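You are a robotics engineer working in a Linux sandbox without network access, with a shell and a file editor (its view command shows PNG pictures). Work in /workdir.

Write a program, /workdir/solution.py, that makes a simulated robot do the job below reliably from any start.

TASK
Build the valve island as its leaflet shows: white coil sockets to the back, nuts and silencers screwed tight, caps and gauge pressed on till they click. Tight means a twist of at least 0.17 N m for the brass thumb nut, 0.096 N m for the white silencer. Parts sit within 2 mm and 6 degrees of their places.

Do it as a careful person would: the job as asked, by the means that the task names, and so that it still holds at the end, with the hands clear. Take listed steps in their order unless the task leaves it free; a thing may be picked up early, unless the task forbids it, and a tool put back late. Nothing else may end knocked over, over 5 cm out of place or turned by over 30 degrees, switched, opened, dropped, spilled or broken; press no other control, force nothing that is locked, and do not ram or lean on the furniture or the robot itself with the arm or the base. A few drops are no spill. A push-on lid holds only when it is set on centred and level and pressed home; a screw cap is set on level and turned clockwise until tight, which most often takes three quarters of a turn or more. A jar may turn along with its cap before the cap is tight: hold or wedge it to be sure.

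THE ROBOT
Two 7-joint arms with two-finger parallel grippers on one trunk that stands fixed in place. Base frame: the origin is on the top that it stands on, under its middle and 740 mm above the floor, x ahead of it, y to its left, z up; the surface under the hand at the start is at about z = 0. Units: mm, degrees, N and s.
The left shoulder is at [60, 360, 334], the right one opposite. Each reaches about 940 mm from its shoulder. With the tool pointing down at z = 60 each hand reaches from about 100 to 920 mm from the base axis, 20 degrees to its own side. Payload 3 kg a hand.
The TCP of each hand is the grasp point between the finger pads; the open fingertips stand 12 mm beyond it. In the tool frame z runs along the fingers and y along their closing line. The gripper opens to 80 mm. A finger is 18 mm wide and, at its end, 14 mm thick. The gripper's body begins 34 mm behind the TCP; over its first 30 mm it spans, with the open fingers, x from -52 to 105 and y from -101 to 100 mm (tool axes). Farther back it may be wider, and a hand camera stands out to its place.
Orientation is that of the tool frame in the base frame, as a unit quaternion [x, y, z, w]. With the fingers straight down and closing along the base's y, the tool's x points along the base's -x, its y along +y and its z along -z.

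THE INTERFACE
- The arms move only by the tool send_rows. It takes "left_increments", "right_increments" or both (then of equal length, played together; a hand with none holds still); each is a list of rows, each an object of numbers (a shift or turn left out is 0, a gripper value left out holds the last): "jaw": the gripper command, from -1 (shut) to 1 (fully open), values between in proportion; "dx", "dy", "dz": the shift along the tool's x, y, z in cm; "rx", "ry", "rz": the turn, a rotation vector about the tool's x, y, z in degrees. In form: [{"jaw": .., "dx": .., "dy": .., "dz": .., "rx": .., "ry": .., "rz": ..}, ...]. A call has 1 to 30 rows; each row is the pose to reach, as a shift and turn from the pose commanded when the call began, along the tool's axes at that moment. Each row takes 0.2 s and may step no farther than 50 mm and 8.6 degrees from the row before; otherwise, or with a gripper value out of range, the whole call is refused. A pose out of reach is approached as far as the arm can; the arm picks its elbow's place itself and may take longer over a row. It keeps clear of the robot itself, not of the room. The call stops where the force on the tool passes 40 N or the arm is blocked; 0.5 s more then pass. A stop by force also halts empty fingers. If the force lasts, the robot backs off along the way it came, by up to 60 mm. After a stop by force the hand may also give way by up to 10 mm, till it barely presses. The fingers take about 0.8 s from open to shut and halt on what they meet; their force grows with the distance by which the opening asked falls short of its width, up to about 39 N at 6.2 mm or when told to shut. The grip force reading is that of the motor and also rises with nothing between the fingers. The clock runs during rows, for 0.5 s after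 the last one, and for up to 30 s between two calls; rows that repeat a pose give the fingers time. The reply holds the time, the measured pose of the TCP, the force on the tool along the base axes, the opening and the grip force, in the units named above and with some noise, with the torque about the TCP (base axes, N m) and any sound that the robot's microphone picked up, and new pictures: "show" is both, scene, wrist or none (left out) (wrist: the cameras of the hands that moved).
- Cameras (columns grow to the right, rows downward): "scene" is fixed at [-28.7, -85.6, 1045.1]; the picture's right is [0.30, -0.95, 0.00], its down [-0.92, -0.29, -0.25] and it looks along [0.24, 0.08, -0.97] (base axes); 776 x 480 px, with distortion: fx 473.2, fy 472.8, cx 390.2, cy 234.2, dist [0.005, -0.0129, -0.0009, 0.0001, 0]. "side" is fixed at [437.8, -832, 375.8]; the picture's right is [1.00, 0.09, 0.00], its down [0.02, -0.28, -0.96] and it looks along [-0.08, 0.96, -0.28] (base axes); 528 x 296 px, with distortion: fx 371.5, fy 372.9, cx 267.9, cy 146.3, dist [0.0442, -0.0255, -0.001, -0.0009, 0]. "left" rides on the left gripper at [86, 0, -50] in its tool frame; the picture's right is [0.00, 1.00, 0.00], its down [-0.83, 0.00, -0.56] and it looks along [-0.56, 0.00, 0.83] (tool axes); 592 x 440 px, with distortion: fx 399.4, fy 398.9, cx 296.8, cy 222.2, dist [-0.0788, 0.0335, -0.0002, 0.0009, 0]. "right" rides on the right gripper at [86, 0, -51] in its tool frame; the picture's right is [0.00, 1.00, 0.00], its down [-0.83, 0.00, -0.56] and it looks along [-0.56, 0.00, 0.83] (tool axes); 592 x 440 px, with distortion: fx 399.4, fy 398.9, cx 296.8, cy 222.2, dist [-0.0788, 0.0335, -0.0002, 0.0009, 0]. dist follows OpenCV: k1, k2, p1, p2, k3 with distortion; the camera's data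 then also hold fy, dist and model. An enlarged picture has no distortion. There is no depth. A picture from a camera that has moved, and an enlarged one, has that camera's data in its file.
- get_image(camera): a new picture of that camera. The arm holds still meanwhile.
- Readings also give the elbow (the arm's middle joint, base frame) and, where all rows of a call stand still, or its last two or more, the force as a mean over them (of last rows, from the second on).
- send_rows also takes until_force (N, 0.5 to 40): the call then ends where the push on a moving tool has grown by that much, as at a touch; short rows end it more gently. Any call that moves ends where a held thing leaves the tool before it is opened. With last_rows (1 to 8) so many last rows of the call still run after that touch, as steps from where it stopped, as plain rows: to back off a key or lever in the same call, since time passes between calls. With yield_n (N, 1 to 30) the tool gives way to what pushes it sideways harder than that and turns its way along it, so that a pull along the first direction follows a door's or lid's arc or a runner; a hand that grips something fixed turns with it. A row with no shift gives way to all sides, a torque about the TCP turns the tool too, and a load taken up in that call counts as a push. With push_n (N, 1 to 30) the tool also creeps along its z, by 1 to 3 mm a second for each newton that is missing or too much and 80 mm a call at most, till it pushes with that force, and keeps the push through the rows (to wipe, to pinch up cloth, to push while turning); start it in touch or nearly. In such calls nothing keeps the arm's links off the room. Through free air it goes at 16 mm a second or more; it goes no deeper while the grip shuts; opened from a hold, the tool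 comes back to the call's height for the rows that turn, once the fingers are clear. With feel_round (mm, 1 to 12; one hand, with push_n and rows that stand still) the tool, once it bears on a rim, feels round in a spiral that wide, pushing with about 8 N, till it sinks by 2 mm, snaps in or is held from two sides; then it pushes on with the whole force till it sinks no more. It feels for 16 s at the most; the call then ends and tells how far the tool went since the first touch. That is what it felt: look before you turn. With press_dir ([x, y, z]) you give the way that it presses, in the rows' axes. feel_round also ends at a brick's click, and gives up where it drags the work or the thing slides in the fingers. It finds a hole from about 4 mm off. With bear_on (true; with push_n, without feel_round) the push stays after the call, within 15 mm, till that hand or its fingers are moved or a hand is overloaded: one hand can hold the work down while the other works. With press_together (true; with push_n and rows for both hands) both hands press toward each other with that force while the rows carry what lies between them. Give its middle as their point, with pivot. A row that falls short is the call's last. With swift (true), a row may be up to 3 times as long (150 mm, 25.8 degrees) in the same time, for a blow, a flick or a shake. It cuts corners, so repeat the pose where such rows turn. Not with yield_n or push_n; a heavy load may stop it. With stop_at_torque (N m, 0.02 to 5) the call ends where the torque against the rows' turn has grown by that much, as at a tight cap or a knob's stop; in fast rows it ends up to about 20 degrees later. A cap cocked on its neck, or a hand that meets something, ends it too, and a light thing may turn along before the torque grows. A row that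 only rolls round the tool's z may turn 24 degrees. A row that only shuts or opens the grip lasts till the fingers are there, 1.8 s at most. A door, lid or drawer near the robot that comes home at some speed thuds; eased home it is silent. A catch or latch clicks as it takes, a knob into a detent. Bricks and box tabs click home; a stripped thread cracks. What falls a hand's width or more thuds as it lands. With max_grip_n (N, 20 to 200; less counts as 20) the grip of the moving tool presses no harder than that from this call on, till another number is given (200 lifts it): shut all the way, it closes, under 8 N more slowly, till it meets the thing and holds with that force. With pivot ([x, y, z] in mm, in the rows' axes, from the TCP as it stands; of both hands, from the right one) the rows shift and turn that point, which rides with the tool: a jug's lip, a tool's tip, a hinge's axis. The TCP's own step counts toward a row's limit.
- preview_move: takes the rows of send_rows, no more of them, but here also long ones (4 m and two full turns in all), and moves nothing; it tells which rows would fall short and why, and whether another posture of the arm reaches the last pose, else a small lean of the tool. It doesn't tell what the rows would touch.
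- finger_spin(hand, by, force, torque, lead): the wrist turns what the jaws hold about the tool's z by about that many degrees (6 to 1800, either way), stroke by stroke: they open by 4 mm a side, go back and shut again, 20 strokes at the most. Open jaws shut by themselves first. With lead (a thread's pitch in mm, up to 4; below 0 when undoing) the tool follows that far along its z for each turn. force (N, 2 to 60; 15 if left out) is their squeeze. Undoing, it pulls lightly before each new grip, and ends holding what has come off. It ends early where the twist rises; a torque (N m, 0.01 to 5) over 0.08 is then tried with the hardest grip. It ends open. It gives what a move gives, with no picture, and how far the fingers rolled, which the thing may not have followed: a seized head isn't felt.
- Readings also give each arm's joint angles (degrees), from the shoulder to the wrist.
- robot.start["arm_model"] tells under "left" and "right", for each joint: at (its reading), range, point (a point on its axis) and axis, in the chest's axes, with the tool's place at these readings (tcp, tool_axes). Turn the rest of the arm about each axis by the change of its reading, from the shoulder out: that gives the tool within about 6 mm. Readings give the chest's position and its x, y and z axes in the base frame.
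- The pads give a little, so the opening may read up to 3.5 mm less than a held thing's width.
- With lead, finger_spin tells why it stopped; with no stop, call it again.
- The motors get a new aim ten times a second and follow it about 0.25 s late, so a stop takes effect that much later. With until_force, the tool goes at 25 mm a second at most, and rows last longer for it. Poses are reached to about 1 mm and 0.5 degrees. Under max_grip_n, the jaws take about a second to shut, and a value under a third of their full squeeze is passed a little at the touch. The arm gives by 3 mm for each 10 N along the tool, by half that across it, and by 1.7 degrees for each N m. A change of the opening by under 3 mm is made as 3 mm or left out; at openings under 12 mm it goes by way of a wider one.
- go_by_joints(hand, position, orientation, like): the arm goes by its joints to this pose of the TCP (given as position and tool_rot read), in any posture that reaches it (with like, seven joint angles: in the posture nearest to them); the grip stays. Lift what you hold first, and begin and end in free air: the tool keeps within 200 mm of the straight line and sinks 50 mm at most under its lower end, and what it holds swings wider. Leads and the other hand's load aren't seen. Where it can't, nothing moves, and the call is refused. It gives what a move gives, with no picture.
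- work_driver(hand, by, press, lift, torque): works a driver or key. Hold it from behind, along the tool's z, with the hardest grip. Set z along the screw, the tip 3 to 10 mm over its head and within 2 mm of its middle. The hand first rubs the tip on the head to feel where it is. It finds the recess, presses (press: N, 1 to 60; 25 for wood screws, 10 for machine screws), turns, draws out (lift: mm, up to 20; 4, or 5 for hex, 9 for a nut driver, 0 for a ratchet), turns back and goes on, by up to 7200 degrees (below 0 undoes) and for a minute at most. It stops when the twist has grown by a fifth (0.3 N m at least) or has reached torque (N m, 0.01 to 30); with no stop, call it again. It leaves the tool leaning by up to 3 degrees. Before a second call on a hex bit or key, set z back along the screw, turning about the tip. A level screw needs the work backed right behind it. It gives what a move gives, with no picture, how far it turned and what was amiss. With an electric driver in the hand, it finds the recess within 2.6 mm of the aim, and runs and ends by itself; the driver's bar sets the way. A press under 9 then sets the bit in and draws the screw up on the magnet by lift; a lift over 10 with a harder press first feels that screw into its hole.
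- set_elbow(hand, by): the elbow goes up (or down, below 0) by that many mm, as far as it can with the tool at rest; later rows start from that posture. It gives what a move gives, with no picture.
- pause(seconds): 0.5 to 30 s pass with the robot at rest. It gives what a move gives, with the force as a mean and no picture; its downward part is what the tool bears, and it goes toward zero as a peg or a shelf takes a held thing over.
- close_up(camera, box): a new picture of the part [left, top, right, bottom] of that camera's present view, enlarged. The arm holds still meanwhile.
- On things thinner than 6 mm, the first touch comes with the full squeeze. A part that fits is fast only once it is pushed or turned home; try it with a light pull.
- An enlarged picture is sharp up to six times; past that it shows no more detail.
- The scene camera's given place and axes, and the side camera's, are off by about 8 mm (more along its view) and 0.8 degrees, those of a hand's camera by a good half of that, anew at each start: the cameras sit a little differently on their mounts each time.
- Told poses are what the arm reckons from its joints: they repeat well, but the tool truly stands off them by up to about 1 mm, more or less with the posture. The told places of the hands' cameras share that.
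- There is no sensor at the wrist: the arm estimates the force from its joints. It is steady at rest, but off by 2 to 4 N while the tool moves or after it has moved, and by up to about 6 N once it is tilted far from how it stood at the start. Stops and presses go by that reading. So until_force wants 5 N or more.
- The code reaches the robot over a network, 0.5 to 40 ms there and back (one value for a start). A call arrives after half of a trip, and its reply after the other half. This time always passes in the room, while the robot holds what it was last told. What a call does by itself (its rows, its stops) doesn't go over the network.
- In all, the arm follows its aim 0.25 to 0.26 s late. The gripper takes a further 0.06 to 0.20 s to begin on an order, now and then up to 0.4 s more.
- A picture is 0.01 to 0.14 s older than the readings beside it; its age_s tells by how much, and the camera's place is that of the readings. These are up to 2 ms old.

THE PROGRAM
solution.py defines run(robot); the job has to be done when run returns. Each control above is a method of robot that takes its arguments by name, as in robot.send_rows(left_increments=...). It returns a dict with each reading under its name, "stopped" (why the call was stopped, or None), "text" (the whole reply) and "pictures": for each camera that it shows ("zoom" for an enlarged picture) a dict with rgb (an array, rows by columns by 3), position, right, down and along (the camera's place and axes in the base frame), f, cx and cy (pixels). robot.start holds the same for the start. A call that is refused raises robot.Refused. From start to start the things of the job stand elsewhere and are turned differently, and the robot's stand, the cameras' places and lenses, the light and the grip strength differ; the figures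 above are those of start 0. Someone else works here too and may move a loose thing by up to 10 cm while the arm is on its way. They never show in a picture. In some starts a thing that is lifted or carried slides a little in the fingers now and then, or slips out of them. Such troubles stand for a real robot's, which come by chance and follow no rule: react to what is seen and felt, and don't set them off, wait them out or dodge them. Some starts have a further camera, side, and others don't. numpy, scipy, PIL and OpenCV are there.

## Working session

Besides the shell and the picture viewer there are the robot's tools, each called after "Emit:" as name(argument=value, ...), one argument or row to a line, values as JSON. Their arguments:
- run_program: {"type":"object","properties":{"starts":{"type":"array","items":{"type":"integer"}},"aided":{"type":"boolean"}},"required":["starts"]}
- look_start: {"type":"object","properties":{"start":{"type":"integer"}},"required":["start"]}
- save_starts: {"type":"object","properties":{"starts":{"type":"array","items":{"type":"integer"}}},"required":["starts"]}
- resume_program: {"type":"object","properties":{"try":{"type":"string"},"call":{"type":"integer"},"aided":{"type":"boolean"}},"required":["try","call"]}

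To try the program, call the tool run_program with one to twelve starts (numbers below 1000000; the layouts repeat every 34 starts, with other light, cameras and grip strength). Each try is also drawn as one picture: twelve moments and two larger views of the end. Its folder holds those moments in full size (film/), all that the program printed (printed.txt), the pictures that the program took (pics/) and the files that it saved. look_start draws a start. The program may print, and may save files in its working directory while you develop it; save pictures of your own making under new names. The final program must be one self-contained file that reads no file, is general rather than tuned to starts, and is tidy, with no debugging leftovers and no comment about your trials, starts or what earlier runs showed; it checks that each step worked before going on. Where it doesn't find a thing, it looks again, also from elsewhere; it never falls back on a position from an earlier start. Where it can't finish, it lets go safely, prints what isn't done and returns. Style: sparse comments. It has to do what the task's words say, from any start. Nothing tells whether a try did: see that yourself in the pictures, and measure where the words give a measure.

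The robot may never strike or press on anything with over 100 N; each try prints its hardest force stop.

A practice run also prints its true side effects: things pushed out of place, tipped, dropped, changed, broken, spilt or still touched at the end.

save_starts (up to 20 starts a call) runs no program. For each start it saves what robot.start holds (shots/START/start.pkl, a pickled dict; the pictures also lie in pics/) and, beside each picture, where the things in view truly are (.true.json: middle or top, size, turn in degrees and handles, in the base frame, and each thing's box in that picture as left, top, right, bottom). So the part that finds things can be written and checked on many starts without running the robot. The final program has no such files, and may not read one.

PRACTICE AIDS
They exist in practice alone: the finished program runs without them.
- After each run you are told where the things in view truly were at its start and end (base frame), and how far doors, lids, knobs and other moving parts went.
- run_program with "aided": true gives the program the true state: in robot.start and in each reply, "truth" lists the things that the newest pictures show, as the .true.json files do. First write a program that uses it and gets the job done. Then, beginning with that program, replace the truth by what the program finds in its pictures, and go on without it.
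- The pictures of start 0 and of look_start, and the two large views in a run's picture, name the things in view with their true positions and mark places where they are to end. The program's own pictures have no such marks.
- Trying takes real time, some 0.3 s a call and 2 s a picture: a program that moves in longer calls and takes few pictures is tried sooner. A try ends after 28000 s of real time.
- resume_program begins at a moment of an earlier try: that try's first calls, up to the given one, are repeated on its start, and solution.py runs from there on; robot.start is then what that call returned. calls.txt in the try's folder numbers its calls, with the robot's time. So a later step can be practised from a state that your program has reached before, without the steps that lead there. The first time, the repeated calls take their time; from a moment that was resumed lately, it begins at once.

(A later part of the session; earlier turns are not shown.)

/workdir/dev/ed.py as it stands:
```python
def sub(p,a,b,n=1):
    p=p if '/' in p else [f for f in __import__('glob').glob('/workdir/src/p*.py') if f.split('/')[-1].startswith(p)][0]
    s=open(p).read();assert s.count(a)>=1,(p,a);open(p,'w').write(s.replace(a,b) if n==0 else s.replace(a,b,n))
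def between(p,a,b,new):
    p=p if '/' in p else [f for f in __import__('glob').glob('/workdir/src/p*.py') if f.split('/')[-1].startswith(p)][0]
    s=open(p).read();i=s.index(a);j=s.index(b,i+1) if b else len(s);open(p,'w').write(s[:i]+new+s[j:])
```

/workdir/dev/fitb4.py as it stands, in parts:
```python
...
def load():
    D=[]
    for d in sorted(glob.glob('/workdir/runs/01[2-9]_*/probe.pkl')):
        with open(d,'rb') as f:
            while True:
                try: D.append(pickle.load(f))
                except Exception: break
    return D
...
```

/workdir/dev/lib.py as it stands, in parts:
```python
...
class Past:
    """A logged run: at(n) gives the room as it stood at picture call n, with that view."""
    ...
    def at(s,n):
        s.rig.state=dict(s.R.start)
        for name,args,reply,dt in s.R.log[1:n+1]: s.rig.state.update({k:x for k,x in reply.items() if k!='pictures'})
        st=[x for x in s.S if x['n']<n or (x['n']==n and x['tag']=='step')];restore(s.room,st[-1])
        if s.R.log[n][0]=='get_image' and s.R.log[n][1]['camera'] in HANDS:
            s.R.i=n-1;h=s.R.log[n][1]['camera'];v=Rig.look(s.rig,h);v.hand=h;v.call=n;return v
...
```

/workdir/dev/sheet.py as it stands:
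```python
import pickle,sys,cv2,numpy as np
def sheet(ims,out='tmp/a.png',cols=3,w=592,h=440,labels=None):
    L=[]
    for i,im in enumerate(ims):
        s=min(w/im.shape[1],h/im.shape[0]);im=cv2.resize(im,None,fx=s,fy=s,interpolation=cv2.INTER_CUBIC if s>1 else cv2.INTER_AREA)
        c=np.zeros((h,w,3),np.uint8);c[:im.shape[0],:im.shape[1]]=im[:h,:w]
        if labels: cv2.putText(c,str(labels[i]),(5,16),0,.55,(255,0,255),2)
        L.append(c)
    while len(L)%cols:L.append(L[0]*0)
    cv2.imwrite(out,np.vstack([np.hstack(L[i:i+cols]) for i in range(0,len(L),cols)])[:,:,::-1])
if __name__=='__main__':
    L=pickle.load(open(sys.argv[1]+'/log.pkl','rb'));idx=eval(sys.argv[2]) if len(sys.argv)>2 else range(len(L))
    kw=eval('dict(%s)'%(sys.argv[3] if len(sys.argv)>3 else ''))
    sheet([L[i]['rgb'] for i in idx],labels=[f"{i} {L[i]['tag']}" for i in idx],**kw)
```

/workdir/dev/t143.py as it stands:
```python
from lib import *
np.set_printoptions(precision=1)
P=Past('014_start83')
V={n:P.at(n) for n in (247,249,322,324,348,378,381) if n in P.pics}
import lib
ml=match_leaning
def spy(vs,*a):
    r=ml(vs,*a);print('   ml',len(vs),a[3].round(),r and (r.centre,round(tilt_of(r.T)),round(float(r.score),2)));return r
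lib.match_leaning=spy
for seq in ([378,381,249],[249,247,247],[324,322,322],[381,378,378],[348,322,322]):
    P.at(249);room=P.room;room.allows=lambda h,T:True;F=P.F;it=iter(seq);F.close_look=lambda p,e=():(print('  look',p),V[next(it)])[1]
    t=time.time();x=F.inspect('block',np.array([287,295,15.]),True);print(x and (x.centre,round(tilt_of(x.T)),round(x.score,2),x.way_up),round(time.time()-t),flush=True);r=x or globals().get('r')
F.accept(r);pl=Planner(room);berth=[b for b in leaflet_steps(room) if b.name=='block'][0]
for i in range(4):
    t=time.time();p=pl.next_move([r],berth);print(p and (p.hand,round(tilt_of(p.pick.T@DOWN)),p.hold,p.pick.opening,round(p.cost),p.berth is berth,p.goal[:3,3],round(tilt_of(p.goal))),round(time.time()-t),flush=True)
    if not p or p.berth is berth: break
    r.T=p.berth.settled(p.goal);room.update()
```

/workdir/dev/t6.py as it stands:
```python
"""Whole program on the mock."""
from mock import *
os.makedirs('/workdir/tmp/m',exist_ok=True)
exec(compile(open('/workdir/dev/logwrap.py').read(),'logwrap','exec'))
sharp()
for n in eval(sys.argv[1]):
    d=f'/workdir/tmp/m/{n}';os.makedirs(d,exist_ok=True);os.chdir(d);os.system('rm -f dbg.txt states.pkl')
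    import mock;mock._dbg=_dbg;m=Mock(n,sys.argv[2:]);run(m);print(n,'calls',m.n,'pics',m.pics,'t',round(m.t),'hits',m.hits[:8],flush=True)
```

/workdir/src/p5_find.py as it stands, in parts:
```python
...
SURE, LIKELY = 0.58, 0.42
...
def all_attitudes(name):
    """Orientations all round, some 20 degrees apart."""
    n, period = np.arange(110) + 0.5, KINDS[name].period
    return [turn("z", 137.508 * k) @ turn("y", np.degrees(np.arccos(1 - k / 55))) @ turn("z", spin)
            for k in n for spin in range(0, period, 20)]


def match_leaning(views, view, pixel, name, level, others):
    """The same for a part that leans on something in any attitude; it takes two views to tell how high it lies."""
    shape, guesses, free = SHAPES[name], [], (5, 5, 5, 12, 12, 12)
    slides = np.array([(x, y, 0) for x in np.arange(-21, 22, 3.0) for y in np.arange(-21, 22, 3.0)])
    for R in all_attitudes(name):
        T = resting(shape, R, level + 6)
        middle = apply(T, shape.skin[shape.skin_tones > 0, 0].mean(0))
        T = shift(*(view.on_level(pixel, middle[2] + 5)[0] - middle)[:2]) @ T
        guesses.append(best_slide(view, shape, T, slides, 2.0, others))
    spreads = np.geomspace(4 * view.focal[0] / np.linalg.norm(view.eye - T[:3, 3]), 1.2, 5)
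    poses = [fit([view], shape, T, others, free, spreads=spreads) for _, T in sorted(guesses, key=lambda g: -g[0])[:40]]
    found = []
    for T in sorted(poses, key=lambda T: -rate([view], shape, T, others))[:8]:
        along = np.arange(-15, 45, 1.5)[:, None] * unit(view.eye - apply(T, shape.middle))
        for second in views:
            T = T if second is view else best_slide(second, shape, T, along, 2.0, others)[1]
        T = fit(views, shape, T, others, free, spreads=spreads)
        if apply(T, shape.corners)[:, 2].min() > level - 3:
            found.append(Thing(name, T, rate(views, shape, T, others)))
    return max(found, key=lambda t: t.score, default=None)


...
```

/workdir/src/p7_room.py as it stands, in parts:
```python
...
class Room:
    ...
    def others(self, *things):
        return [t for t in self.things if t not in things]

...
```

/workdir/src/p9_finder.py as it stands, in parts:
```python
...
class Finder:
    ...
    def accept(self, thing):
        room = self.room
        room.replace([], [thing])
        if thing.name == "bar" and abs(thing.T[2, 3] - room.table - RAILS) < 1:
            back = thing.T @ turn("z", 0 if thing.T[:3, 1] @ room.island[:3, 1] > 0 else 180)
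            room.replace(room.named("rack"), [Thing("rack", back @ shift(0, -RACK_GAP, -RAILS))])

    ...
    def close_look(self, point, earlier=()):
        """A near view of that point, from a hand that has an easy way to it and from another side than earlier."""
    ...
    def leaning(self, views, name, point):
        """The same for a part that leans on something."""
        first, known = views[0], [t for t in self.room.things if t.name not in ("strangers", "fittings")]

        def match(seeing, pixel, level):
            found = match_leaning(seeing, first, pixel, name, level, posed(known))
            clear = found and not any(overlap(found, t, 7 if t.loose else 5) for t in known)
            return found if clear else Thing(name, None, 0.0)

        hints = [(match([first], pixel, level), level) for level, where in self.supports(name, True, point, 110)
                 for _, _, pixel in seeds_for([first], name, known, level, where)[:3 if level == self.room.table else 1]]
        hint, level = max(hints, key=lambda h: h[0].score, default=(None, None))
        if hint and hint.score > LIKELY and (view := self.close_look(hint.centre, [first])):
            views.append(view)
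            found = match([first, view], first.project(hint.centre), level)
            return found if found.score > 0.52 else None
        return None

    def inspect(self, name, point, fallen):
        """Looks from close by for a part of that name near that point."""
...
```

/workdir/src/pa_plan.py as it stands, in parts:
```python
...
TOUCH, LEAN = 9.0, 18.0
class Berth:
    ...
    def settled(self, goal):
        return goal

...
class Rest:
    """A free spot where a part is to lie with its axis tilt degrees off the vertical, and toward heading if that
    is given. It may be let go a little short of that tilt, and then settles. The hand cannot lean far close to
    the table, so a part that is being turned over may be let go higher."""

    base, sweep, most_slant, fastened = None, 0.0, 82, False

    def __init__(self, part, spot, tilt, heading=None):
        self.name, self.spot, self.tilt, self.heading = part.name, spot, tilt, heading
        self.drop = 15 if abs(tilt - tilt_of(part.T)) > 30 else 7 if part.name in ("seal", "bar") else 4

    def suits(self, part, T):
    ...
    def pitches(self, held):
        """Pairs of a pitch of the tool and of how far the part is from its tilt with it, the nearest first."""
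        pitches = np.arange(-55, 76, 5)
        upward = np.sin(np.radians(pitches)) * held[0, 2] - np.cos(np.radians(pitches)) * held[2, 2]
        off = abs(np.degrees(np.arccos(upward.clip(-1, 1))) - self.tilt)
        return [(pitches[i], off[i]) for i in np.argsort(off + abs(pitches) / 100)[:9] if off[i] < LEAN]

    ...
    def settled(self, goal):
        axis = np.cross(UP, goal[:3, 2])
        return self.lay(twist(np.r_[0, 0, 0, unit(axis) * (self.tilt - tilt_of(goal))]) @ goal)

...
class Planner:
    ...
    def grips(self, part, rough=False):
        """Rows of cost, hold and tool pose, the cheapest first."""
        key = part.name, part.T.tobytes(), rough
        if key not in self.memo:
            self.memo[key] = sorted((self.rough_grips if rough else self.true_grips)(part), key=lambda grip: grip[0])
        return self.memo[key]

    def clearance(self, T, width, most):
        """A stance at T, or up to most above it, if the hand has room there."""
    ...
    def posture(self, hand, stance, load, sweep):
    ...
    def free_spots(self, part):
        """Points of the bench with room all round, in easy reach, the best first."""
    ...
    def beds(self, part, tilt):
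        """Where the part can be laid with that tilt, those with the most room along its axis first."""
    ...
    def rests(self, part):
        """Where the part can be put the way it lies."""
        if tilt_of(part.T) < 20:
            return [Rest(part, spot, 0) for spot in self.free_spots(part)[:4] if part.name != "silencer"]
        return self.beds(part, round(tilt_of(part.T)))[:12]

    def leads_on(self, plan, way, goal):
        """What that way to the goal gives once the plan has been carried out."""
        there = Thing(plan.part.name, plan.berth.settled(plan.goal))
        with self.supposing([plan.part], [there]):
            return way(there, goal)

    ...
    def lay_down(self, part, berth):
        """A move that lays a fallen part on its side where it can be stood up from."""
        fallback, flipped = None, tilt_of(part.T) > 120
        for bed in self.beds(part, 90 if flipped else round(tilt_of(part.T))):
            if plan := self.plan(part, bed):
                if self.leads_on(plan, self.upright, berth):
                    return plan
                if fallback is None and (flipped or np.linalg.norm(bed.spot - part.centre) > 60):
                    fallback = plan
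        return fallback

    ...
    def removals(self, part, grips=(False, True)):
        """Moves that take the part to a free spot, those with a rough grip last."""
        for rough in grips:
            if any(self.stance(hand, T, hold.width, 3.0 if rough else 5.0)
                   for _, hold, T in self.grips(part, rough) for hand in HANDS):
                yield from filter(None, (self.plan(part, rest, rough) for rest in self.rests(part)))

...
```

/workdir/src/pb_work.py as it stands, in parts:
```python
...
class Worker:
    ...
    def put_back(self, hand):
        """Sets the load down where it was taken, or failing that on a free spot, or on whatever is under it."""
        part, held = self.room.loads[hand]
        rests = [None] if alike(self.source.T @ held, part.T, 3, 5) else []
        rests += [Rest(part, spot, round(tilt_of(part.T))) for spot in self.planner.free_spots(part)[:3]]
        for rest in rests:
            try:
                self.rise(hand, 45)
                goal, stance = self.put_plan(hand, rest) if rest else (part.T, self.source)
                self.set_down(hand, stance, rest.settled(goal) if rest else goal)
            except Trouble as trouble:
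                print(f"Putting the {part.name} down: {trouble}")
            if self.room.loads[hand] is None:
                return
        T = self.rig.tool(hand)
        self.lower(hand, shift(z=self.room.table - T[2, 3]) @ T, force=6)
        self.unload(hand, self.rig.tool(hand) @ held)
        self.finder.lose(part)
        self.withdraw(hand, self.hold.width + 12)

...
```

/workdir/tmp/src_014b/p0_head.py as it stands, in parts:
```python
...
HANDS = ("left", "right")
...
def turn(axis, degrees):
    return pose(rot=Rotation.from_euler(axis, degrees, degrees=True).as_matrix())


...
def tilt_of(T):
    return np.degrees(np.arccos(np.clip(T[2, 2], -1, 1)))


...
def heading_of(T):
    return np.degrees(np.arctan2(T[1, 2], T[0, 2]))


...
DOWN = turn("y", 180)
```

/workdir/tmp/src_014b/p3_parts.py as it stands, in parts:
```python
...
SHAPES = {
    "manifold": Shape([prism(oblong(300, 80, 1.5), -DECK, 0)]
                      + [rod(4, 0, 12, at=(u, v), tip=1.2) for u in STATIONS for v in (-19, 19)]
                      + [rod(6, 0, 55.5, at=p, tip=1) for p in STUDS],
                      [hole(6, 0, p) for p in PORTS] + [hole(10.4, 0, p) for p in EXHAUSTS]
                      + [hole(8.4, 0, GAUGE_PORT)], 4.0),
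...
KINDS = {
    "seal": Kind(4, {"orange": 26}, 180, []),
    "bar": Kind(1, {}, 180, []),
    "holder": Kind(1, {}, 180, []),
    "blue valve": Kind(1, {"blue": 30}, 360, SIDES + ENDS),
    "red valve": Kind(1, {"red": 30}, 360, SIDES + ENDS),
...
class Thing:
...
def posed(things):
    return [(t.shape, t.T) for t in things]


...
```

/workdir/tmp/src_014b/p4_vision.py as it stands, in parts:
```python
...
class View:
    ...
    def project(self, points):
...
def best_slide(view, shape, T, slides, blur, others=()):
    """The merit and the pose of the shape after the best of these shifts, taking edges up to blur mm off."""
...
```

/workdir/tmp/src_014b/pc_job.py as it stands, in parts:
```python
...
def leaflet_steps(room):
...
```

```bash
cd /workdir/dev; cat > t144.py <<'E'
from lib import *
import pickle,os,collections
np.set_printoptions(precision=1)
P=Past('014_start83')
V={n:P.at(n) for n in (247,249)}
P.at(249);room=P.room;room.allows=lambda h,T:True;F=P.F
if not os.path.exists('../tmp/lean.pkl'):
    it=iter([249,247,247]);F.close_look=lambda p,e=():V[next(it)]
    x=F.inspect('block',np.array([287,295,15.]),True)
    if x is None:
        V={n:P.at(n) for n in (324,322)};P.at(249);room=P.room;room.allows=lambda h,T:True;F=P.F
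        it=iter([324,322,322]);F.close_look=lambda p,e=():V[next(it)]
        x=F.inspect('block',np.array([287,295,15.]),True)
    pickle.dump(x.T,open('../tmp/lean.pkl','wb'))
r=Thing('block',pickle.load(open('../tmp/lean.pkl','rb')),0.6)
F.accept(r);pl=Planner(room);berth=[b for b in leaflet_steps(room) if b.name=='block'][0]
print(r.T.round(2),[(t.name,t.centre) for t in room.others(r) if np.linalg.norm(t.centre-r.centre)<130])
for rough in(0,1):
    C=collections.Counter();ex={}
    for base,hold,T in pl.grips(r,rough):
        st=pl.clearance(T,hold.width,3. if rough else 5.)
        if not st: C['room']+=1;continue
        for h in HANDS:
            k='ok' if pl.posture(h,copy.copy(st),None,0) else 'no'
            C[h,k]+=1
            ex.setdefault((h,k),[]).append((round(tilt_of(T@DOWN)),round(heading_of(T)),hold.width))
    print(rough,dict(C));[print(k,v[:6]) for k,v in ex.items()]
print(len(pl.rests(r)), [ (x.tilt,x.heading) for x in pl.rests(r)][:3])
for p in itertools.islice(pl.removals(r),4): print(p.hand,p.hold,p.goal[:3,3],tilt_of(p.goal),tilt_of(p.berth.settled(p.goal)), pl.leads_on(p,pl.approach,berth) is not None)
print(KINDS['block'])
E
timeout 550 python3 t144.py
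```

```text
[[  0.7   0.7   0.3 303.3]
 [  0.7  -0.7   0.  310.1]
 [  0.3   0.2  -0.9  42.7]
 [  0.    0.    0.    1. ]] [('bar', array([403.6, 348.7,  18.2])), ('rack', array([359.8, 342. ,   6.7]))]
0 {'room': 52}
1 {('left', 'no'): 283, ('right', 'ok'): 418, ('left', 'ok'): 153, 'room': 1303, ('right', 'no'): 18}
('left', 'no') [(0, -136, 59), (0, 44, 59), (10, 44, 59), (0, -136, 59), (0, -136, 59), (0, 44, 59)]
('right', 'ok') [(0, -136, 59), (0, 44, 59), (10, -136, 59), (10, 44, 59), (0, -136, 59), (0, -136, 59)]
('left', 'ok') [(10, -136, 59), (10, 44, 59), (10, -136, 59), (10, -136, 59), (10, 44, 59), (10, 44, 59)]
('right', 'no') [(30, -136, 59), (20, -42, 30), (50, -136, 58), (40, -166, 56), (50, -166, 56), (40, -166, 56)]
12 [(159, 210), (159, 180), (159, 330)]
right Hold(point=array([ 0.6, -0.6, 18.9]), line=array([0., 1., 0.]), width=59, depth=10, rough=True) [ 424.9 -257.2   38.9] 159.45207106271525 158.99999999999997 False
right Hold(point=array([ 0.6, -0.6, 18.9]), line=array([0., 1., 0.]), width=59, depth=10, rough=True) [ 425.6 -260.    38.9] 159.45207106271525 158.99999999999997 False
right Hold(point=array([ 0.6, -0.6, 18.9]), line=array([0., 1., 0.]), width=59, depth=10, rough=True) [ 415.1 -257.2   38.9] 159.45207106271525 158.99999999999997 False
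right Hold(point=array([ 0.3, -0.9, 18.7]), line=array([0., 1., 0.]), width=62, depth=10, rough=True) [ 313.5 -280.    38.5] 156.1108316631358 158.99999999999997 False
<lib.Kind object at 0x7f0d0262ad50>
```

```bash
cd /workdir; cat src/p3_parts.py; grep -n "def resting" -A8 src/*.py; cat dev/t81.py
```

```text
# ---------------------------------------------------------------- the kit

TONES = [None, "hole", "black", "white", "orange", "red", "green", "blue", "brass", "yellow"]

# The island's frame has x to the right, y to the back and its origin on the manifold's top.
STATIONS = (-51.0, -17.0, 17.0, 51.0)
STUDS = ((-88.0, -15.0), (88.0, -15.0))
EXHAUSTS = ((128.0, -23.0), (128.0, 23.0))
GAUGE_PORT = (-128.0, 0.0)
PORTS = [(u, v) for u in STATIONS for v in (-9.0, 0.0, 9.0)]
DECK, RAILS, RACK_GAP, STEM_BACK = 28.0, 14.0, 71.0, 13.0
HOLDER_HOLES = (0.0, -60.3, 60.3)
IN_HOLDER = {"silencer": shift(), "gauge": shift(z=-10)}


def through(diameter, height, at=(0, 0)):
    return [hole(diameter, height, at), hole(diameter, 0, at, -1)]


def valve(colour):
    return Shape([prism(oblong(21.5, 52), 0, 32.3, colour), rod(9, 32.3, 69, at=(0, STEM_BACK), tip=1.5)],
                 rounding=1.0)


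SHAPES = {
    "manifold": Shape([prism(oblong(300, 80, 1.5), -DECK, 0)]
                      + [rod(4, 0, 12, at=(u, v), tip=1.2) for u in STATIONS for v in (-19, 19)]
                      + [rod(6, 0, 55.5, at=p, tip=1) for p in STUDS],
                      [hole(6, 0, p) for p in PORTS] + [hole(10.4, 0, p) for p in EXHAUSTS]
                      + [hole(8.4, 0, GAUGE_PORT)], 4.0),
    "holder": Shape([prism(oblong(171, 40, 1.5), 0, 15)], [hole(9.6, 15, (x, 0)) for x in HOLDER_HOLES], 4.0),
    "fittings": Shape([prism(oblong(120, 12), -22, -6, at=(0, -46))]
                      + [prism(oblong(20, 116), -DECK, -21, at=(u, 0)) for u in (-110, 110)], (), 3.0),
    "rack": Shape([prism(oblong(208, 126), 0, 5, at=(0, 27)), prism(oblong(186, 30), 5, 13)], (), 4.0),
    "leaflet": Shape([Solid([(oblong(420, 195) + (0, 97.5), 0), (oblong(420, 4) + (0, 150.5), 257)])], (), 8.0),
    "finger": Shape([prism(oblong(18, 16), -8, 11, at=(0, 7)),
                     Solid([(oblong(18, 16) + (0, 7), -8), (oblong(22, 29) + (0, 14), -34)])]),
    "seal": Shape([prism(oblong(22, 52, 2), 0, 5, "orange")],
                  [h for v in (-19, -9, 0, 9, 19) for h in through(4.8 if abs(v) > 9 else 5.7, 5, (0, v))]),
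    "blue valve": valve("blue"),
    "red valve": valve("red"),
    "green valve": valve("green"),
    "block": Shape([prism(oblong(22, 52), 0, 32, "black")], [hole(4.8, 0, (0, v), -1) for v in (-19, 19)],
                   rounding=2.0),
    "bar": Shape([prism(oblong(198, 16, 2), 0, 8)], through(7, 8, (-88, 0)) + through(7, 8, (88, 0)), 3.0),
    "nut": Shape([rod(14, 0, 5, "brass"), rod(24.5, 5, 15, "brass")], through(6.2, 15)),
    "coil": Shape([prism(oblong(21.5, 23.5, 2.5), 0, 28.3, "black"),
                   prism(oblong(16.5, 9, 1.2), 7.8, 22.7, "white", (0, 16.25))], through(9.6, 28.3), rounding=0.3),
    "cap": Shape([rod(18, 0, 14, "yellow", tip=1.5)], [hole(9, 0, facing=-1)], rounding=1.5),
    "silencer": Shape([rod(9.3, -7.7, 0, "brass", foot=1.5), prism(ring(21, 6), 0, 7, "brass"),
                       rod(18.2, 7, 32, "white", tip=1.5)]),
    "gauge": Shape([rod(8, 0, 10.5, "brass", foot=1), rod(13.8, 10.5, 17, "brass"),
                    rod(40, 17, 36, "black", foot=1, tip=1), rod(35.5, 36, 36.4, "white")], faint="black"),
}

COIL_BODY, SOCKET = Shape(SHAPES["coil"].solids[:1], SHAPES["coil"].holes), Shape(SHAPES["coil"].solids[1:])

FLIP = turn("y", 180)
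SIDES = [turn("y", 90), turn("y", -90)]
ENDS = [turn("x", 90), turn("x", -90)]
ROUND = 1


class Kind:
    """What the parts of one name have in common: how many there are, the tones and patch sizes that give
    them away, the turn about their axis after which they are the same, and the ways they can have fallen."""

    def __init__(self, count, patches, period, fallen):
        self.count, self.patches, self.period, self.fallen = count, patches, period, fallen


KINDS = {
    "seal": Kind(4, {"orange": 26}, 180, []),
    "bar": Kind(1, {}, 180, []),
    "holder": Kind(1, {}, 180, []),
    "blue valve": Kind(1, {"blue": 30}, 360, SIDES + ENDS),
    "red valve": Kind(1, {"red": 30}, 360, SIDES + ENDS),
    "green valve": Kind(1, {"green": 30}, 360, SIDES + ENDS),
    "cap": Kind(3, {"yellow": 18}, ROUND, [FLIP, turn("y", 90)]),
    "nut": Kind(2, {"brass": 24}, ROUND, [FLIP, turn("y", 90)]),
    "silencer": Kind(2, {"brass": 10, "white": 18}, ROUND, [turn("y", 90) @ turn("z", 30), FLIP]),
    "gauge": Kind(1, {"white": 34, "black": 30}, ROUND, [FLIP, turn("y", 90), turn("y", 47)]),
    "coil": Kind(3, {"black": 20}, 360, [FLIP] + SIDES + ENDS),
    "block": Kind(1, {"black": 28}, 180, [FLIP, SIDES[0], ENDS[0]]),
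}


class Thing:
    def __init__(self, name, T, score=1.0, shape=None):
        self.name, self.T, self.score = name, T, score
        self.shape = shape or SHAPES[name]
        self.fitted = self.steady = self.attached = False
        self.doubts, self.way_up = 0, None

    @property
    def centre(self):
        return apply(self.T, self.shape.middle)

    @property
    def loose(self):
        return self.name in KINDS and not (self.fitted or self.attached)


def posed(things):
    return [(t.shape, t.T) for t in things]


def resting(shape, T, level):
    """T, raised or lowered until the shape just touches that level."""
    return shift(z=level - apply(T, shape.corners)[:, 2].min()) @ T
src/p3_parts.py:110:def resting(shape, T, level):
src/p3_parts.py-111-    """T, raised or lowered until the shape just touches that level."""
src/p3_parts.py-112-    return shift(z=level - apply(T, shape.corners)[:, 2].min()) @ T
"""Can every fallen attitude be brought home?"""
from lib import *
P=Past('010_start35');n=[x['n'] for x in P.S if x['tag']=='step'][0];rng=np.random.default_rng(1)
for name in sys.argv[1:]:
  for R in KINDS[name].fallen:
    P.at(n);room=P.room;room.allows=lambda h,T:True;room.slots=[t.T for t in room.named('seal')];steps=leaflet_steps(room);k=[i for i,s in enumerate(steps) if s.name==name][0];b=steps[k]
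    come=[Thing(s.name,s.T) for s in steps[:k]]
    for c in come: c.fitted=True
    room.replace([t for t in room.things if t.loose and t.name in {s.name for s in steps[:k+1]}],come)
    pl=Planner(room);part=Thing(name,shift(400,0,0));spot=pl.free_spots(part)[1];part.T=Rest(part,spot,0).lay(turn('z',rng.uniform(0,360))@R);room.replace([],[part]);out=[];t=time.time()
    for _ in range(5):
        p=pl.next_move([part],b)
        if not p: out.append('NONE');break
        out.append('%d>%d%s(p%d/%d lift %d c%d)'%(round(tilt_of(part.T)),round(tilt_of(p.goal)),'' if p.berth.base is None else p.berth.base.name[0],round(tilt_of(p.pick.T@DOWN)),round(tilt_of(p.place.T@DOWN)),p.place.lift,p.cost))
        if p.berth is b: break
        part.T=p.berth.settled(p.goal);room.update()
    print(name,*out,'%.0fs'%(time.time()-t),flush=True)
```

```bash
cd /workdir; cat src/p7_room.py src/p6_rig.py
```

```text
# ---------------------------------------------------------------- keeping clear

# Boxes in tool axes, as x, y and z ranges: body, back plate, camera, its bracket and the wrist.
BODY = np.array([[-23, 23, -101, 101, -58, -34], [-32, 32, -101, 101, -104, -58], [-52, -23, -25, 25, -90, -47],
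                 [68, 96, -17, 17, -68, -32], [96, 105, -17, 17, -62, -40], [25, 70, -8, 8, -100, -58],
                 [-48, 48, -48, 48, -260, -104], [-32, 32, -92, 92, -150, -104]], float)
BOX_CORNERS = np.array([[x, y, z] for x in (0, 1) for y in (2, 3) for z in (4, 5)])
# In the island's frame: the back wall, the window, and the upper edge of its sill.
WALL, WINDOW, SILL = 420.0, -730.0, (-605.0, 135.0)
# What the robot itself keeps between its parts, and about how well the balls tell that.
MARGIN, DOUBT = 30.0, 8.0
MAST_FOOT = [rod(103, 0, 46), prism(oblong(72, 72), 46, 63), rod(62, 63, 88),
             prism(oblong(180, 56, 6), 88, 105, at=(-16, 0))]


def finger_boxes(opening):
    w = opening / 2
    one = np.array([[-9, 9, w, w + 14.5, -6, 12], [-10, 10, w, w + 21, -20, -6], [-11, 11, w, w + 28, -34, -20]])
    return np.vstack([one, one[:, [0, 1, 3, 2, 4, 5]] * (1, 1, -1, -1, 1, 1)])


def bounds(opening, load=None):
    """Boxes round the fingers, the rest of the hand, and a load that is given as a part and its pose there."""
    boxes = [finger_boxes(opening), BODY]
    if load:
        corners = apply(load[1], load[0].shape.corners)
        boxes.append(np.c_[corners.min(0), corners.max(0)].reshape(1, 6))
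    return np.vstack(boxes)


class Room:
    """What stands on the bench, and ways for the arms to get about among it."""

    def __init__(self, rig):
        self.rig, self.things, self.island, self.table = rig, [], None, 0.0
        self.loads = dict.fromkeys(HANDS)
        self.parking, self.slots, self.trail, self.barred = {}, [], {hand: [] for hand in HANDS}, []
        for (hand, arm), side in zip(rig.arms.items(), (1, -1)):
            q = arm.postures(shift(320, 470 * side, 620) @ DOWN)
            self.parking[hand] = q[np.argmin(np.abs(q[:, [0, 2, 4]]).sum(1))]
        columns = [rod(width, 0, height, at=arm.shoulder[:2]) for arm in rig.arms.values()
                   for width, height in ((144, 140), (112, 300))]
        self.stand = np.vstack([Shape(MAST_FOOT, spacing=4).cloud, Shape(columns, spacing=8).cloud])
        self.update()

    def update(self):
        """To be called when things have come, gone or moved."""
        cloud = np.vstack([apply(t.T, t.shape.cloud) for t in self.things] + [self.stand])
        self.cloud, self.tree, self.tall = cloud.T.copy(), cKDTree(cloud), cKDTree(cloud[cloud[:, 2] > self.table + 60])

    def named(self, name):
        return [t for t in self.things if t.name == name]

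    def others(self, *things):
        return [t for t in self.things if t not in things]

    def replace(self, old, new):
        self.things = self.others(*old) + list(new)
        self.update()

    def plane_gaps(self, points):
        gap = points[..., 2] - self.table
        if self.island is not None:
            u, v, z = np.moveaxis(apply(inv(self.island), points), -1, 0)
            sill = np.hypot((u - SILL[0]).clip(0), (z - SILL[1]).clip(0))
            gap = np.min([gap, WALL - v, u - WINDOW, sill], 0)
        return gap

    def box_gaps(self, T, boxes, far=25.0):
        """Distances, up to far, from boxes in the axes of T to the things and to the table and walls."""
        corners = apply(T, boxes[:, BOX_CORNERS])
        flat = self.plane_gaps(corners).min(1)
        low, high = corners.min((0, 1))[:, None] - far, corners.max((0, 1))[:, None] + far
        near = self.cloud.compress(((self.cloud > low) & (self.cloud < high)).all(0), 1)
        near, gaps = T[:3, :3].T @ (near - T[:3, 3:]), np.full(len(boxes), far)
        for i, box in enumerate(boxes[..., None] if near.size else ()):
            out = np.maximum(box[::2] - near, near - box[1::2])
            out = out.compress(out.max(0) < far, 1)
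            if out.size:
                gaps[i] = min(far, (np.linalg.norm(out.clip(0), axis=0) + out.max(0).clip(None, 0)).min())
        return gaps, flat

    def hand_gaps(self, T, opening):
        """The room round the fingers, round the rest of the hand, and under the fingertips."""
        gaps, flat = self.box_gaps(T, bounds(opening))
        return gaps[:6].min(), min(gaps[6:].min(), flat[6:].min()), flat[:6].min()

    def hand_room(self, T, opening):
        """The least of these; the rest of the hand, which is known less well than the fingers, needs more."""
        fingers, body, floor = self.hand_gaps(T, opening)
        return min(fingers, body - 3, floor)

    def outward(self, T):
        """The level direction from the nearest of the mast and the arms' bases to T, and the distance."""
        away = (T[:3, 3] - [0 * UP, *(arm.shoulder for arm in self.rig.arms.values())]) * (1, 1, 0)
        distances = np.linalg.norm(away, axis=1)
        return unit(away[np.argmin(distances)]), distances.min()

    def over(self, T, height, boxes=BODY):
        """T, that much higher: straight up, or back along the tool where that leads away from the robot's foot."""
        (out, distance), back = self.outward(T), -T[:3, 2]
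        if distance < 150 and out @ back > 0.25 and back[2] > 0.2:
            way = np.linspace(T, T @ shift(z=-height / back[2]), 6)[1:]
            if all(self.box_gaps(P, boxes)[0].min() > 0.5 for P in way):
                return way[-1]
        return shift(z=height) @ T

    def way_up(self, hand, q, T, opening, load, least=45.0):
        """Two poses that lead from T to over the island, up and then, where the arm is cramped, aside;
        the posture at the second, if there is one; and the least that the arm spares on the way."""
        arm, boxes, (out, _) = self.rig.arms[hand], bounds(opening, load), self.outward(T)
        start = self.over(T, least, boxes)
        top = shift(z=max(self.table + 130 - apply(start, boxes[:, BOX_CORNERS])[..., 2].min(), 0)) @ start
        best, cramped = (start, top, None, -np.inf), self.spare(hand, arm.balls(q, opening))[0] < 40
        first = self.follow(hand, q, start, opening) if cramped else q
        for aside, bend, lean in ((0, 0, 0), (45, 0, 0), (90, 0, 0), (70, 70, 0), (70, -70, 0), (55, 0, 14)):
            leaning = twist(np.r_[0, 0, 0, lean * np.cross(out, UP)]) @ top
            high = pose(top[:3, 3] + apply(turn("z", bend), aside * out), leaning[:3, :3])
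            way = np.linspace(start, high, 6)[1:] if aside else [high]
            if first is not None and min(np.min(self.box_gaps(P, boxes)) for P in way) > 6:
                if (found := self.follow(hand, first, high, opening)) is not None:
                    passed = np.vstack([(q + first) / 2, np.linspace(first, found, 5)])
                    spares = self.spare(hand, arm.balls(passed, opening))
                    if (spare := min(spares.min(), spares[-1] - DOUBT)) > best[3] + 1:
                        best = start, high, found, spare
                    if spare > min(DOUBT, spares[:2].min() - 1):
                        break
        return best

    def spare(self, hand, balls, beside=None):
        """By how much the arm keeps farther from the robot's parts than the robot insists on, with the other arm
        parked or at beside."""
        arm, second = self.rig.arms[hand], self.rig.arms[other(hand)]
        fixed = np.vstack([second.bulk(self.parking[other(hand)] if beside is None else beside), arm.foot,
                           MAST_BALLS - (0, 0, 0, MARGIN - 7)])
        out = arm.link_of >= 2
        gaps = [ball_gap(balls[:, out], arm.radii[out], fixed[:, :3], fixed[:, 3]),
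                arm.own_gap(balls, 0, 4), arm.own_gap(balls, 1, 5), arm.own_gap(balls, 3, 6)]
        return np.min(gaps, 0) - MARGIN

    def arm_gaps(self, hand, q, opening=40.0, beside=None):
        """For each posture, the room from the arm's links to things and walls, and what it has to spare."""
        arm = self.rig.arms[hand]
        balls, links = arm.balls(q, opening), (arm.link_of >= 2) & (arm.link_of <= 5)
        room = np.minimum(self.plane_gaps(balls[:, links]),
                          self.tall.query(balls[:, links], distance_upper_bound=150)[0]) - arm.radii[links]
        return np.minimum(room.min(1), arm.own_gap(balls, 4, 6) + 10) - 10, self.spare(hand, balls, beside)

    def postures(self, hand, T, least=0.0, opening=40.0):
        """The postures that reach T with room to spare, the cost of each and what it spares, the cheapest first."""
        arm = self.rig.arms[hand]
        q = arm.postures(T, 6.0)
        if not len(q):
            return q, np.zeros(0), np.zeros(0)
        gap, spare = self.arm_gaps(hand, q, opening)
        cost = (12 * np.exp(-arm.slack(q) / 10) + 6 * np.exp(-(q[:, 3] - arm.limits[3, 0]) / 25)
                + 8 * np.exp(-gap.clip(0) / 20) + 8 * np.exp(-spare.clip(-DOUBT) / 12)
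                + (q[:, 2] / 60) ** 2 + (q[:, 4] / 70) ** 2 + 5 * (q[:, 5] < -10))
        order = [i for i in np.argsort(cost) if min(gap[i], spare[i] + DOUBT) > least]
        return q[order], cost[order], spare[order]

    def follow(self, hand, q, T, opening):
        """The posture for T that is nearest to q, if there is one close by."""
        found, cost, _ = self.postures(hand, T, 0, opening)
        if len(found):
            change = np.linalg.norm(found - q, axis=1)
            best = np.argmin(change + 2 * cost)
            if change[best] < 70:
                return found[best]
        return None

    def leeway(self, hand, q):
        """For each posture, by how much the room round arm, hand and load passes what a swing needs."""
        opening = self.rig.opening(hand)
        boxes = bounds(opening, self.loads[hand])
        hands = np.array([np.min(self.box_gaps(T, boxes)) for T in self.rig.arms[hand].tools(q)])
        links, spare = self.arm_gaps(hand, q, opening, self.rig.joints(other(hand)))
        return np.array([hands - 18, links - 8, spare - 2 * DOUBT])

    def is_free(self, hand, postures):
        """Whether the arm can swing through these postures; near its ends the way may be as tight as they are."""
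        q = np.vstack([np.linspace(a, b, int(np.abs(b - a).max() / 4) + 4) for a, b in itertools.pairwise(postures)])
        spare = self.leeway(hand, q)
        way = np.r_[0, np.linalg.norm(np.diff(self.rig.arms[hand].tools(q)[:, :3, 3], axis=0), axis=1).cumsum()]
        at_ends = np.minimum(spare[:, :1] + 0.1 * way, spare[:, -1:] + 0.1 * (way[-1] - way)) - 1
        return (spare >= np.minimum(0, at_ends)).all()

    def detours(self, hand, a, b):
        """Lists of postures to pass on the way from a to b, the shortest first."""
        arm = self.rig.arms[hand]
        yield []
        ends = [a, b]
        for lift, out in ((40, 0), (90, 0), (170, 0), (40, 60), (120, 110)):
            for i, q in enumerate((a, b)):
                T = arm.tools(q)[0]
                raised = self.follow(hand, q, shift(*out * self.outward(T)[0] + lift * UP) @ T, self.rig.opening(hand))
                ends[i] = ends[i] if raised is None else raised
            yield ends
        chance, back = np.random.default_rng(0), self.trail[hand][:-5:-1]
        for attempt in range(45):
            middle = self.parking[hand] + chance.normal(0, 20, 7) * (attempt > 2)
            middle[6] = (a[6] + b[6]) / 2
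            if arm.slack(middle) > 5:
                yield ([ends[0], middle, ends[1]], [middle], back[:attempt % 4 + 1] + [middle])[attempt % 3]
        # Last, free swings are grown at random from both ends till they meet.
        trees = [[a]], [[b]]
        for side in (0, 1) * 300:
            path = trees[side][chance.integers(len(trees[side]))]
            q = path[-1] + chance.random(7) * (self.parking[hand] - path[-1]) + chance.normal(0, 12, 7)
            if arm.slack(q) > 5 and self.leeway(hand, q[None]).min() > 0 and self.is_free(hand, [path[-1], q]):
                trees[side].append(path + [q])
                way = path + [q] + min(trees[1 - side], key=lambda p: np.abs(p[-1] - q).max())[::-1]
                yield way[-2:0:-1] if side else way[1:-1]

    def route(self, hand, q):
        """The stops on a free way to the posture q, with none of the hops that have failed."""
        start = self.rig.joints(hand)
        for via in self.detours(hand, start, q):
            legs = [(a, b) for a, b in itertools.pairwise([start, *via, q]) if np.abs(b - a).max() > 0.5]
            stops = [p for a, b in legs for p in
                     np.linspace(a, b, int(np.abs((b - a) * (1, 1, 1, 1, 0.6, 0.8, 0.3)).max() / 50) + 2)[1:]]
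            hops = [np.r_[hop] for hop in itertools.pairwise([start, *stops])]
            if all(np.abs(hop - old).max() > 8 for hop in hops for side, old in self.barred if side == hand) \
                    and self.is_free(hand, [start, *via, q]):
                return stops
        raise Trouble("there is no free way for the arm")

    def hop(self, hand, T, q):
        """One stretch of a way; False if the robot declines it."""
        rig, start = self.rig, self.rig.joints(hand)
        self.barred.append((hand, np.r_[start, q]))
        try:
            reply = rig.swing(hand, T, q)
        except Trouble:
            way = [*rig.arms[hand].tools(np.linspace(start, q, 7)[1:-1]), T]
            if not (alike(T, rig.tool(hand), np.inf, 150) and rig.can_glide(hand, *way)):
                return False
            reply = rig.glide(hand, *way, step=30)
        self.trail[hand].append(start)
        if reply["stopped"] or np.linalg.norm((rig.tool(hand) - T)[:3, 3]) > 8:
            raise Trouble("the arm was stopped on its way")
        self.barred.pop()
        return True

    def travel(self, hand, q, T=None):
        """Swings the arm through free air to the posture q, which has the tool at T."""
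        arm = self.rig.arms[hand]
        for _ in range(6):
            for stop in (stops := self.route(hand, q)):
                if not self.hop(hand, T if T is not None and stop is stops[-1] else arm.tools(stop)[0], stop):
                    break
                if stop is not stops[-1] and np.abs(self.rig.joints(hand) - stop).max() > 20:
                    break
            else:
                return
        raise Trouble("the robot declines all ways for the arm")

    def allows(self, hand, T):
        """Whether the robot itself counts this pose as clear of its body."""
        self.park(other(hand))
        fault = self.rig.preview(hand, [untwist(inv(self.rig.tool(hand)) @ T)])
        return not fault or "another posture" in fault

    def reach(self, hand, T):
        """Brings the tool to T, with the other arm parked."""
        q, cost, _ = self.postures(hand, T)
        if not len(q):
            raise Trouble("out of reach")
        self.park(other(hand))
        self.travel(hand, q[np.argmin(cost + np.linalg.norm(q - self.rig.joints(hand), axis=1) / 60)], T)

    def park(self, hand, within=12):
        if np.abs(self.rig.joints(hand) - self.parking[hand]).max() > within:
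            self.travel(hand, self.parking[hand])


# ---------------------------------------------------------------- the robot

ROW_KEYS = ("dx", "dy", "dz", "rx", "ry", "rz")


def as_rows(hand, moves):
    return {hand + "_increments": [dict(zip(ROW_KEYS, (m * (0.1, 0.1, 0.1, 1, 1, 1)).tolist())) for m in moves]}


class Rig:
    """The robot's readings, and its moves in terms of base-frame poses."""

    def __init__(self, robot):
        self.robot, self.state = robot, dict(robot.start)
        chest = pose(self.state["chest position"], np.array(self.state["chest axes"]).T)
        self.arms = {h: Arm(self.state["arm_model"][h], chest) for h in HANDS}
        self.cameras = {h: Camera(self.arms[h]) for h in HANDS}
        self.lenses = {h: View(self.state["pictures"][h], self.cameras[h]) for h in HANDS}
        self.pairs = {h: [(self.told(h), self.lenses[h].told)] for h in HANDS}
        for hand in HANDS:
            self.learn_mount(hand)
        self.sounds = []

    def call(self, control, **arguments):
        try:
            reply = getattr(self.robot, control)(**arguments)
        except self.robot.Refused as refusal:
            raise Trouble(f"{control} was refused: {refusal}")
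        self.state.update(reply)
        if reply.get("heard"):
            self.sounds.append(str(reply["heard"]))
        return reply

    def told(self, hand):
        return pose(self.state[hand + "_position"], Rotation.from_quat(self.state[hand + "_tool_rot"]).as_matrix())

    def tool(self, hand):
        return self.arms[hand].bias(self.joints(hand)) @ self.told(hand)

    def learn_mount(self, hand):
        pairs, camera = self.pairs[hand], self.cameras[hand]
        first = inv(pairs[0][0]) @ pairs[0][1]

        def misses(x):
            return np.r_[0.1 * x[6:], np.ravel([untwist(inv(shift(*x[6:]) @ tool @ first @ twist(x)) @ eye)
                                                for tool, eye in pairs])]

        x = least_squares(misses, np.zeros(9)).x
        camera.mount, camera.offset = first @ twist(x), x[6:]

    def joints(self, hand):
        return np.array(self.state[hand + "_joint angles"], float)

    def opening(self, hand):
        return float(self.state[hand + "_opening"])

    def moves(self, hand, goals, step, spin=8.0):
        """Shifts and turns in the tool's axes, one for each row, that lead in straight lines through the goals."""
        back, last, out = inv(self.tool(hand)), np.zeros(6), []
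        for goal in goals:
            move = untwist(back @ goal)
            change = move - last
            count = int(np.ceil(max(np.linalg.norm(change[:3]) / step, np.linalg.norm(change[3:]) / spin, 0.1)))
            out += [last + change * (k + 1) / count for k in range(count)]
            last = move
        return out if len(out) <= 30 else self.moves(hand, goals, 1.2 * step, min(1.2 * spin, 24.0))

    def preview(self, hand, moves):
        """Why these moves would fall short, if they would."""
        text = self.call("preview_move", **as_rows(hand, moves))["text"]
        return text.partition("would fall short")[2]

    def can_glide(self, hand, *goals):
        """Whether the arm gets through the goals; before the last two rows it may swerve a little."""
        moves = self.moves(hand, goals, 20)
        fault = self.preview(hand, moves)
        short = re.search(r"(\d+) \(.*?short by ([\d.]+) mm and ([\d.]+)", fault)
        return not fault or bool(short) and int(short[1]) < len(moves) - 1 and float(short[2]) + float(short[3]) < 12

    def glide(self, hand, *goals, step=20.0, **options):
        return self.call("send_rows", **as_rows(hand, self.moves(hand, goals, step)), **options)

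    def back_off(self, hand, *goals, step=20.0):
        """The same away from a touch, whose force can stop the first row."""
        if "in row 1 " in (self.glide(hand, *goals, step=step)["stopped"] or ""):
            self.glide(hand, *goals, step=step)

    def jaws(self, hand, width):
        self.call("send_rows", **{hand + "_increments": [{"jaw": float(np.clip(width / 40 - 1, -1, 1))}]})

    def swing(self, hand, T, q):
        T = inv(self.arms[hand].bias(q)) @ T
        return self.call("go_by_joints", hand=hand, position=T[:3, 3].tolist(), like=q.tolist(),
                         orientation=Rotation.from_matrix(T[:3, :3]).as_quat().tolist())

    def bulk(self, joints, hand=None):
        """The robot as one posed shape, without the wrist of that hand."""
        balls = [MAST_BALLS, [[0, 0, 15, 48], [0, 0, 70, 38]], ball_row((-95, 0, 100), (45, 0, 100), 30, 5)]
        for side, arm in self.arms.items():
            balls.append(arm.bulk(joints[side])[:len(arm.foot) + (arm.link_of < (5 if side == hand else 7)).sum()])
        balls = np.vstack(balls)
        return Balls(balls[:, :3], balls[:, 3]), np.eye(4)

    def screens(self, hand, T, opening, joints):
        """What of the robot can block this hand's camera."""
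        fingers = [(SHAPES["finger"], T @ turn("z", a) @ shift(y=opening / 2)) for a in (0, 180)]
        return [self.bulk(joints, hand)] + fingers

    def look(self, hand):
        picture = self.call("get_image", camera=hand)["pictures"][hand]
        joints = {h: self.joints(h) for h in HANDS}
        screens = self.screens(hand, self.tool(hand), self.opening(hand), joints)
        view = View(picture, self.cameras[hand], joints[hand], screens)
        self.pairs[hand].append((self.told(hand), view.told))
        return view

    def gaze(self, hand, target, yaw, distance, slant):
        """The tool pose from which the camera sees target at that distance, slant degrees off the vertical."""
        R = turn("z", yaw) @ DOWN @ turn("y", 34 - slant)
        camera = R @ self.cameras[hand].mount
        return shift(*(target - distance * camera[:3, 2] - camera[:3, 3])) @ R
```

```bash
cd /workdir/dev; cat > e1.py <<'E'
from ed import *
sub('pa','''    """A free spot where a part is to lie with its axis tilt degrees off the vertical, and toward heading if that
    is given. It may be let go a little short of that tilt, and then settles. The hand cannot lean far close to
    the table, so a part that is being turned over may be let go higher."""''',
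'''    """A free spot where a part is to lie with its axis about tilt degrees off the vertical, and toward heading if
    that is given. It may be let go a little askew, and then settles. The hand cannot lean far close to the table,
    so a part that is being turned over may be let go higher."""''')
sub('pa','''        self.name, self.spot, self.tilt, self.heading = part.name, spot, tilt, heading
        self.drop = 15 if abs(tilt - tilt_of(part.T)) > 30 else 7 if part.name in ("seal", "bar") else 4
''','''        self.name, self.spot, self.heading = part.name, spot, heading
        self.tilt = min([0, *map(tilt_of, KINDS[part.name].fallen)], key=lambda stable: abs(stable - tilt))
        self.lean = LEAN + abs(self.tilt - tilt)
        self.drop = 15 if abs(tilt - tilt_of(part.T)) > 30 else 7 if part.name in ("seal", "bar") else 4
''')
sub('pa','if off[i] < LEAN]','if off[i] < self.lean]')
sub('pa','''            return [Rest(part, spot, 0) for spot in self.free_spots(part)[:4] if part.name != "silencer"]
        return self.beds(part, round(tilt_of(part.T)))[:12]''','''            return [Rest(part, spot, tilt_of(part.T)) for spot in self.free_spots(part)[:4] if part.name != "silencer"]
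        return self.beds(part, tilt_of(part.T))[:12]''')
sub('pa','90 if flipped else round(tilt_of(part.T))','90 if flipped else tilt_of(part.T)')
sub('pb','Rest(part, spot, round(tilt_of(part.T)))','Rest(part, spot, tilt_of(part.T))')
sub('p5','''    """Orientations all round, some 20 degrees apart."""
    n, period = np.arange(110) + 0.5, KINDS[name].period
    return [turn("z", 137.508 * k) @ turn("y", np.degrees(np.arccos(1 - k / 55))) @ turn("z", spin)
            for k in n for spin in range(0, period, 20)]''','''    """Orientations all round, some 20 degrees apart; a seal is the same either way up."""
    return [turn("z", 137.508 * k) @ turn("y", np.degrees(np.arccos(1 - k / 55))) @ turn("z", spin)
            for k in np.arange(0.5, 55 if name == "seal" else 110) for spin in range(0, KINDS[name].period, 20)]''')
sub('p9','''        def match(seeing, pixel, level):
            found = match_leaning(seeing, first, pixel, name, level, posed(known))''','''        def match(seeing, pixel, level):
            found = match_leaning(seeing, pixel, name, level, posed(known))''')
sub('p9','''        if hint and hint.score > LIKELY and (view := self.close_look(hint.centre, [first])):
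            views.append(view)
            found = match([first, view], first.project(hint.centre), level)
''','''        if hint and hint.score > LIKELY and (second := self.close_look(hint.centre, [first])):
            views.append(second)
            found = max((match(pair, pair[0].project(hint.centre), level) for pair in ([first, second], [second, first])),
                        key=lambda t: t.score)
''')
sub('p5','def match_leaning(views, view, pixel, name, level, others):','def match_leaning(views, pixel, name, level, others):')
sub('p5','''    shape, guesses, free = SHAPES[name], [], (5, 5, 5, 12, 12, 12)''','''    view, shape, guesses, free = views[0], SHAPES[name], [], (5, 5, 5, 12, 12, 12)''')
sub('p5','''        for second in views:
            T = T if second is view else best_slide(second, shape, T, along, 2.0, others)[1]
''','''        for second in views[1:]:
            T = best_slide(second, shape, T, along, 2.0, others)[1]
''')
E
python3 e1.py; sed -i 's/a\[3\].round()/round(a[2])/' t143.py; (timeout 570 python3 t143.py > ../tmp/o143.txt 2>&1 &) ; timeout 560 python3 t6.py "[1]" block cap 2>&1 | tail -20; grep -v "ml\|look" ../tmp/o143.txt
```

```text
block: the block slipped out of the fingers
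cap: the cap slipped out of the fingers
wall 159 cpu 157
1 calls 604 pics 93 t 920 hits [(285, 'rows', 'bar', 0), (288, 'rows', 'manifold', 0), (414, 'rows', 'coil', 0), (415, 'rows', 'coil', 0), (434, 'rows', 'coil', 0), (435, 'rows', 'coil', 0), (486, 'rows', 'coil', 0), (487, 'rows', 'coil', 0)]
None 31
(array([307.9, 310.6,  26.1]), 157, np.float64(0.58), np.float64(0.8290776465110979)) 32
(array([308.9, 310.7,  27.7]), 159, np.float64(0.64), np.float64(0.8734795438855167)) 13
(array([308. , 311.1,  25.9]), 159, np.float64(0.62), np.float64(0.8300575611258895)) 22
(array([308.3, 310.7,  26. ]), 157, np.float64(0.53), np.float64(0.5399024468659268)) 32
('right', 0, Hold(point=array([ 0.6,  0.5, 19.2]), line=array([0., 1., 0.]), width=56, depth=10, rough=True), 70, 16, False, array([ 420.6, -259.6,   32.9]), 177) 5
('right', 50, Hold(point=(0, 0, 21), line=array([1., 0., 0.]), width=22, depth=10, rough=False), 36, 105, False, array([ 304.5, -280. ,   33.6]), 105) 1
('left', 30, Hold(point=(0, 0, 21), line=array([1., 0., 0.]), width=22, depth=10, rough=False), 36, 23, True, array([292.5,  62.8,  33.2]), 0) 0
```

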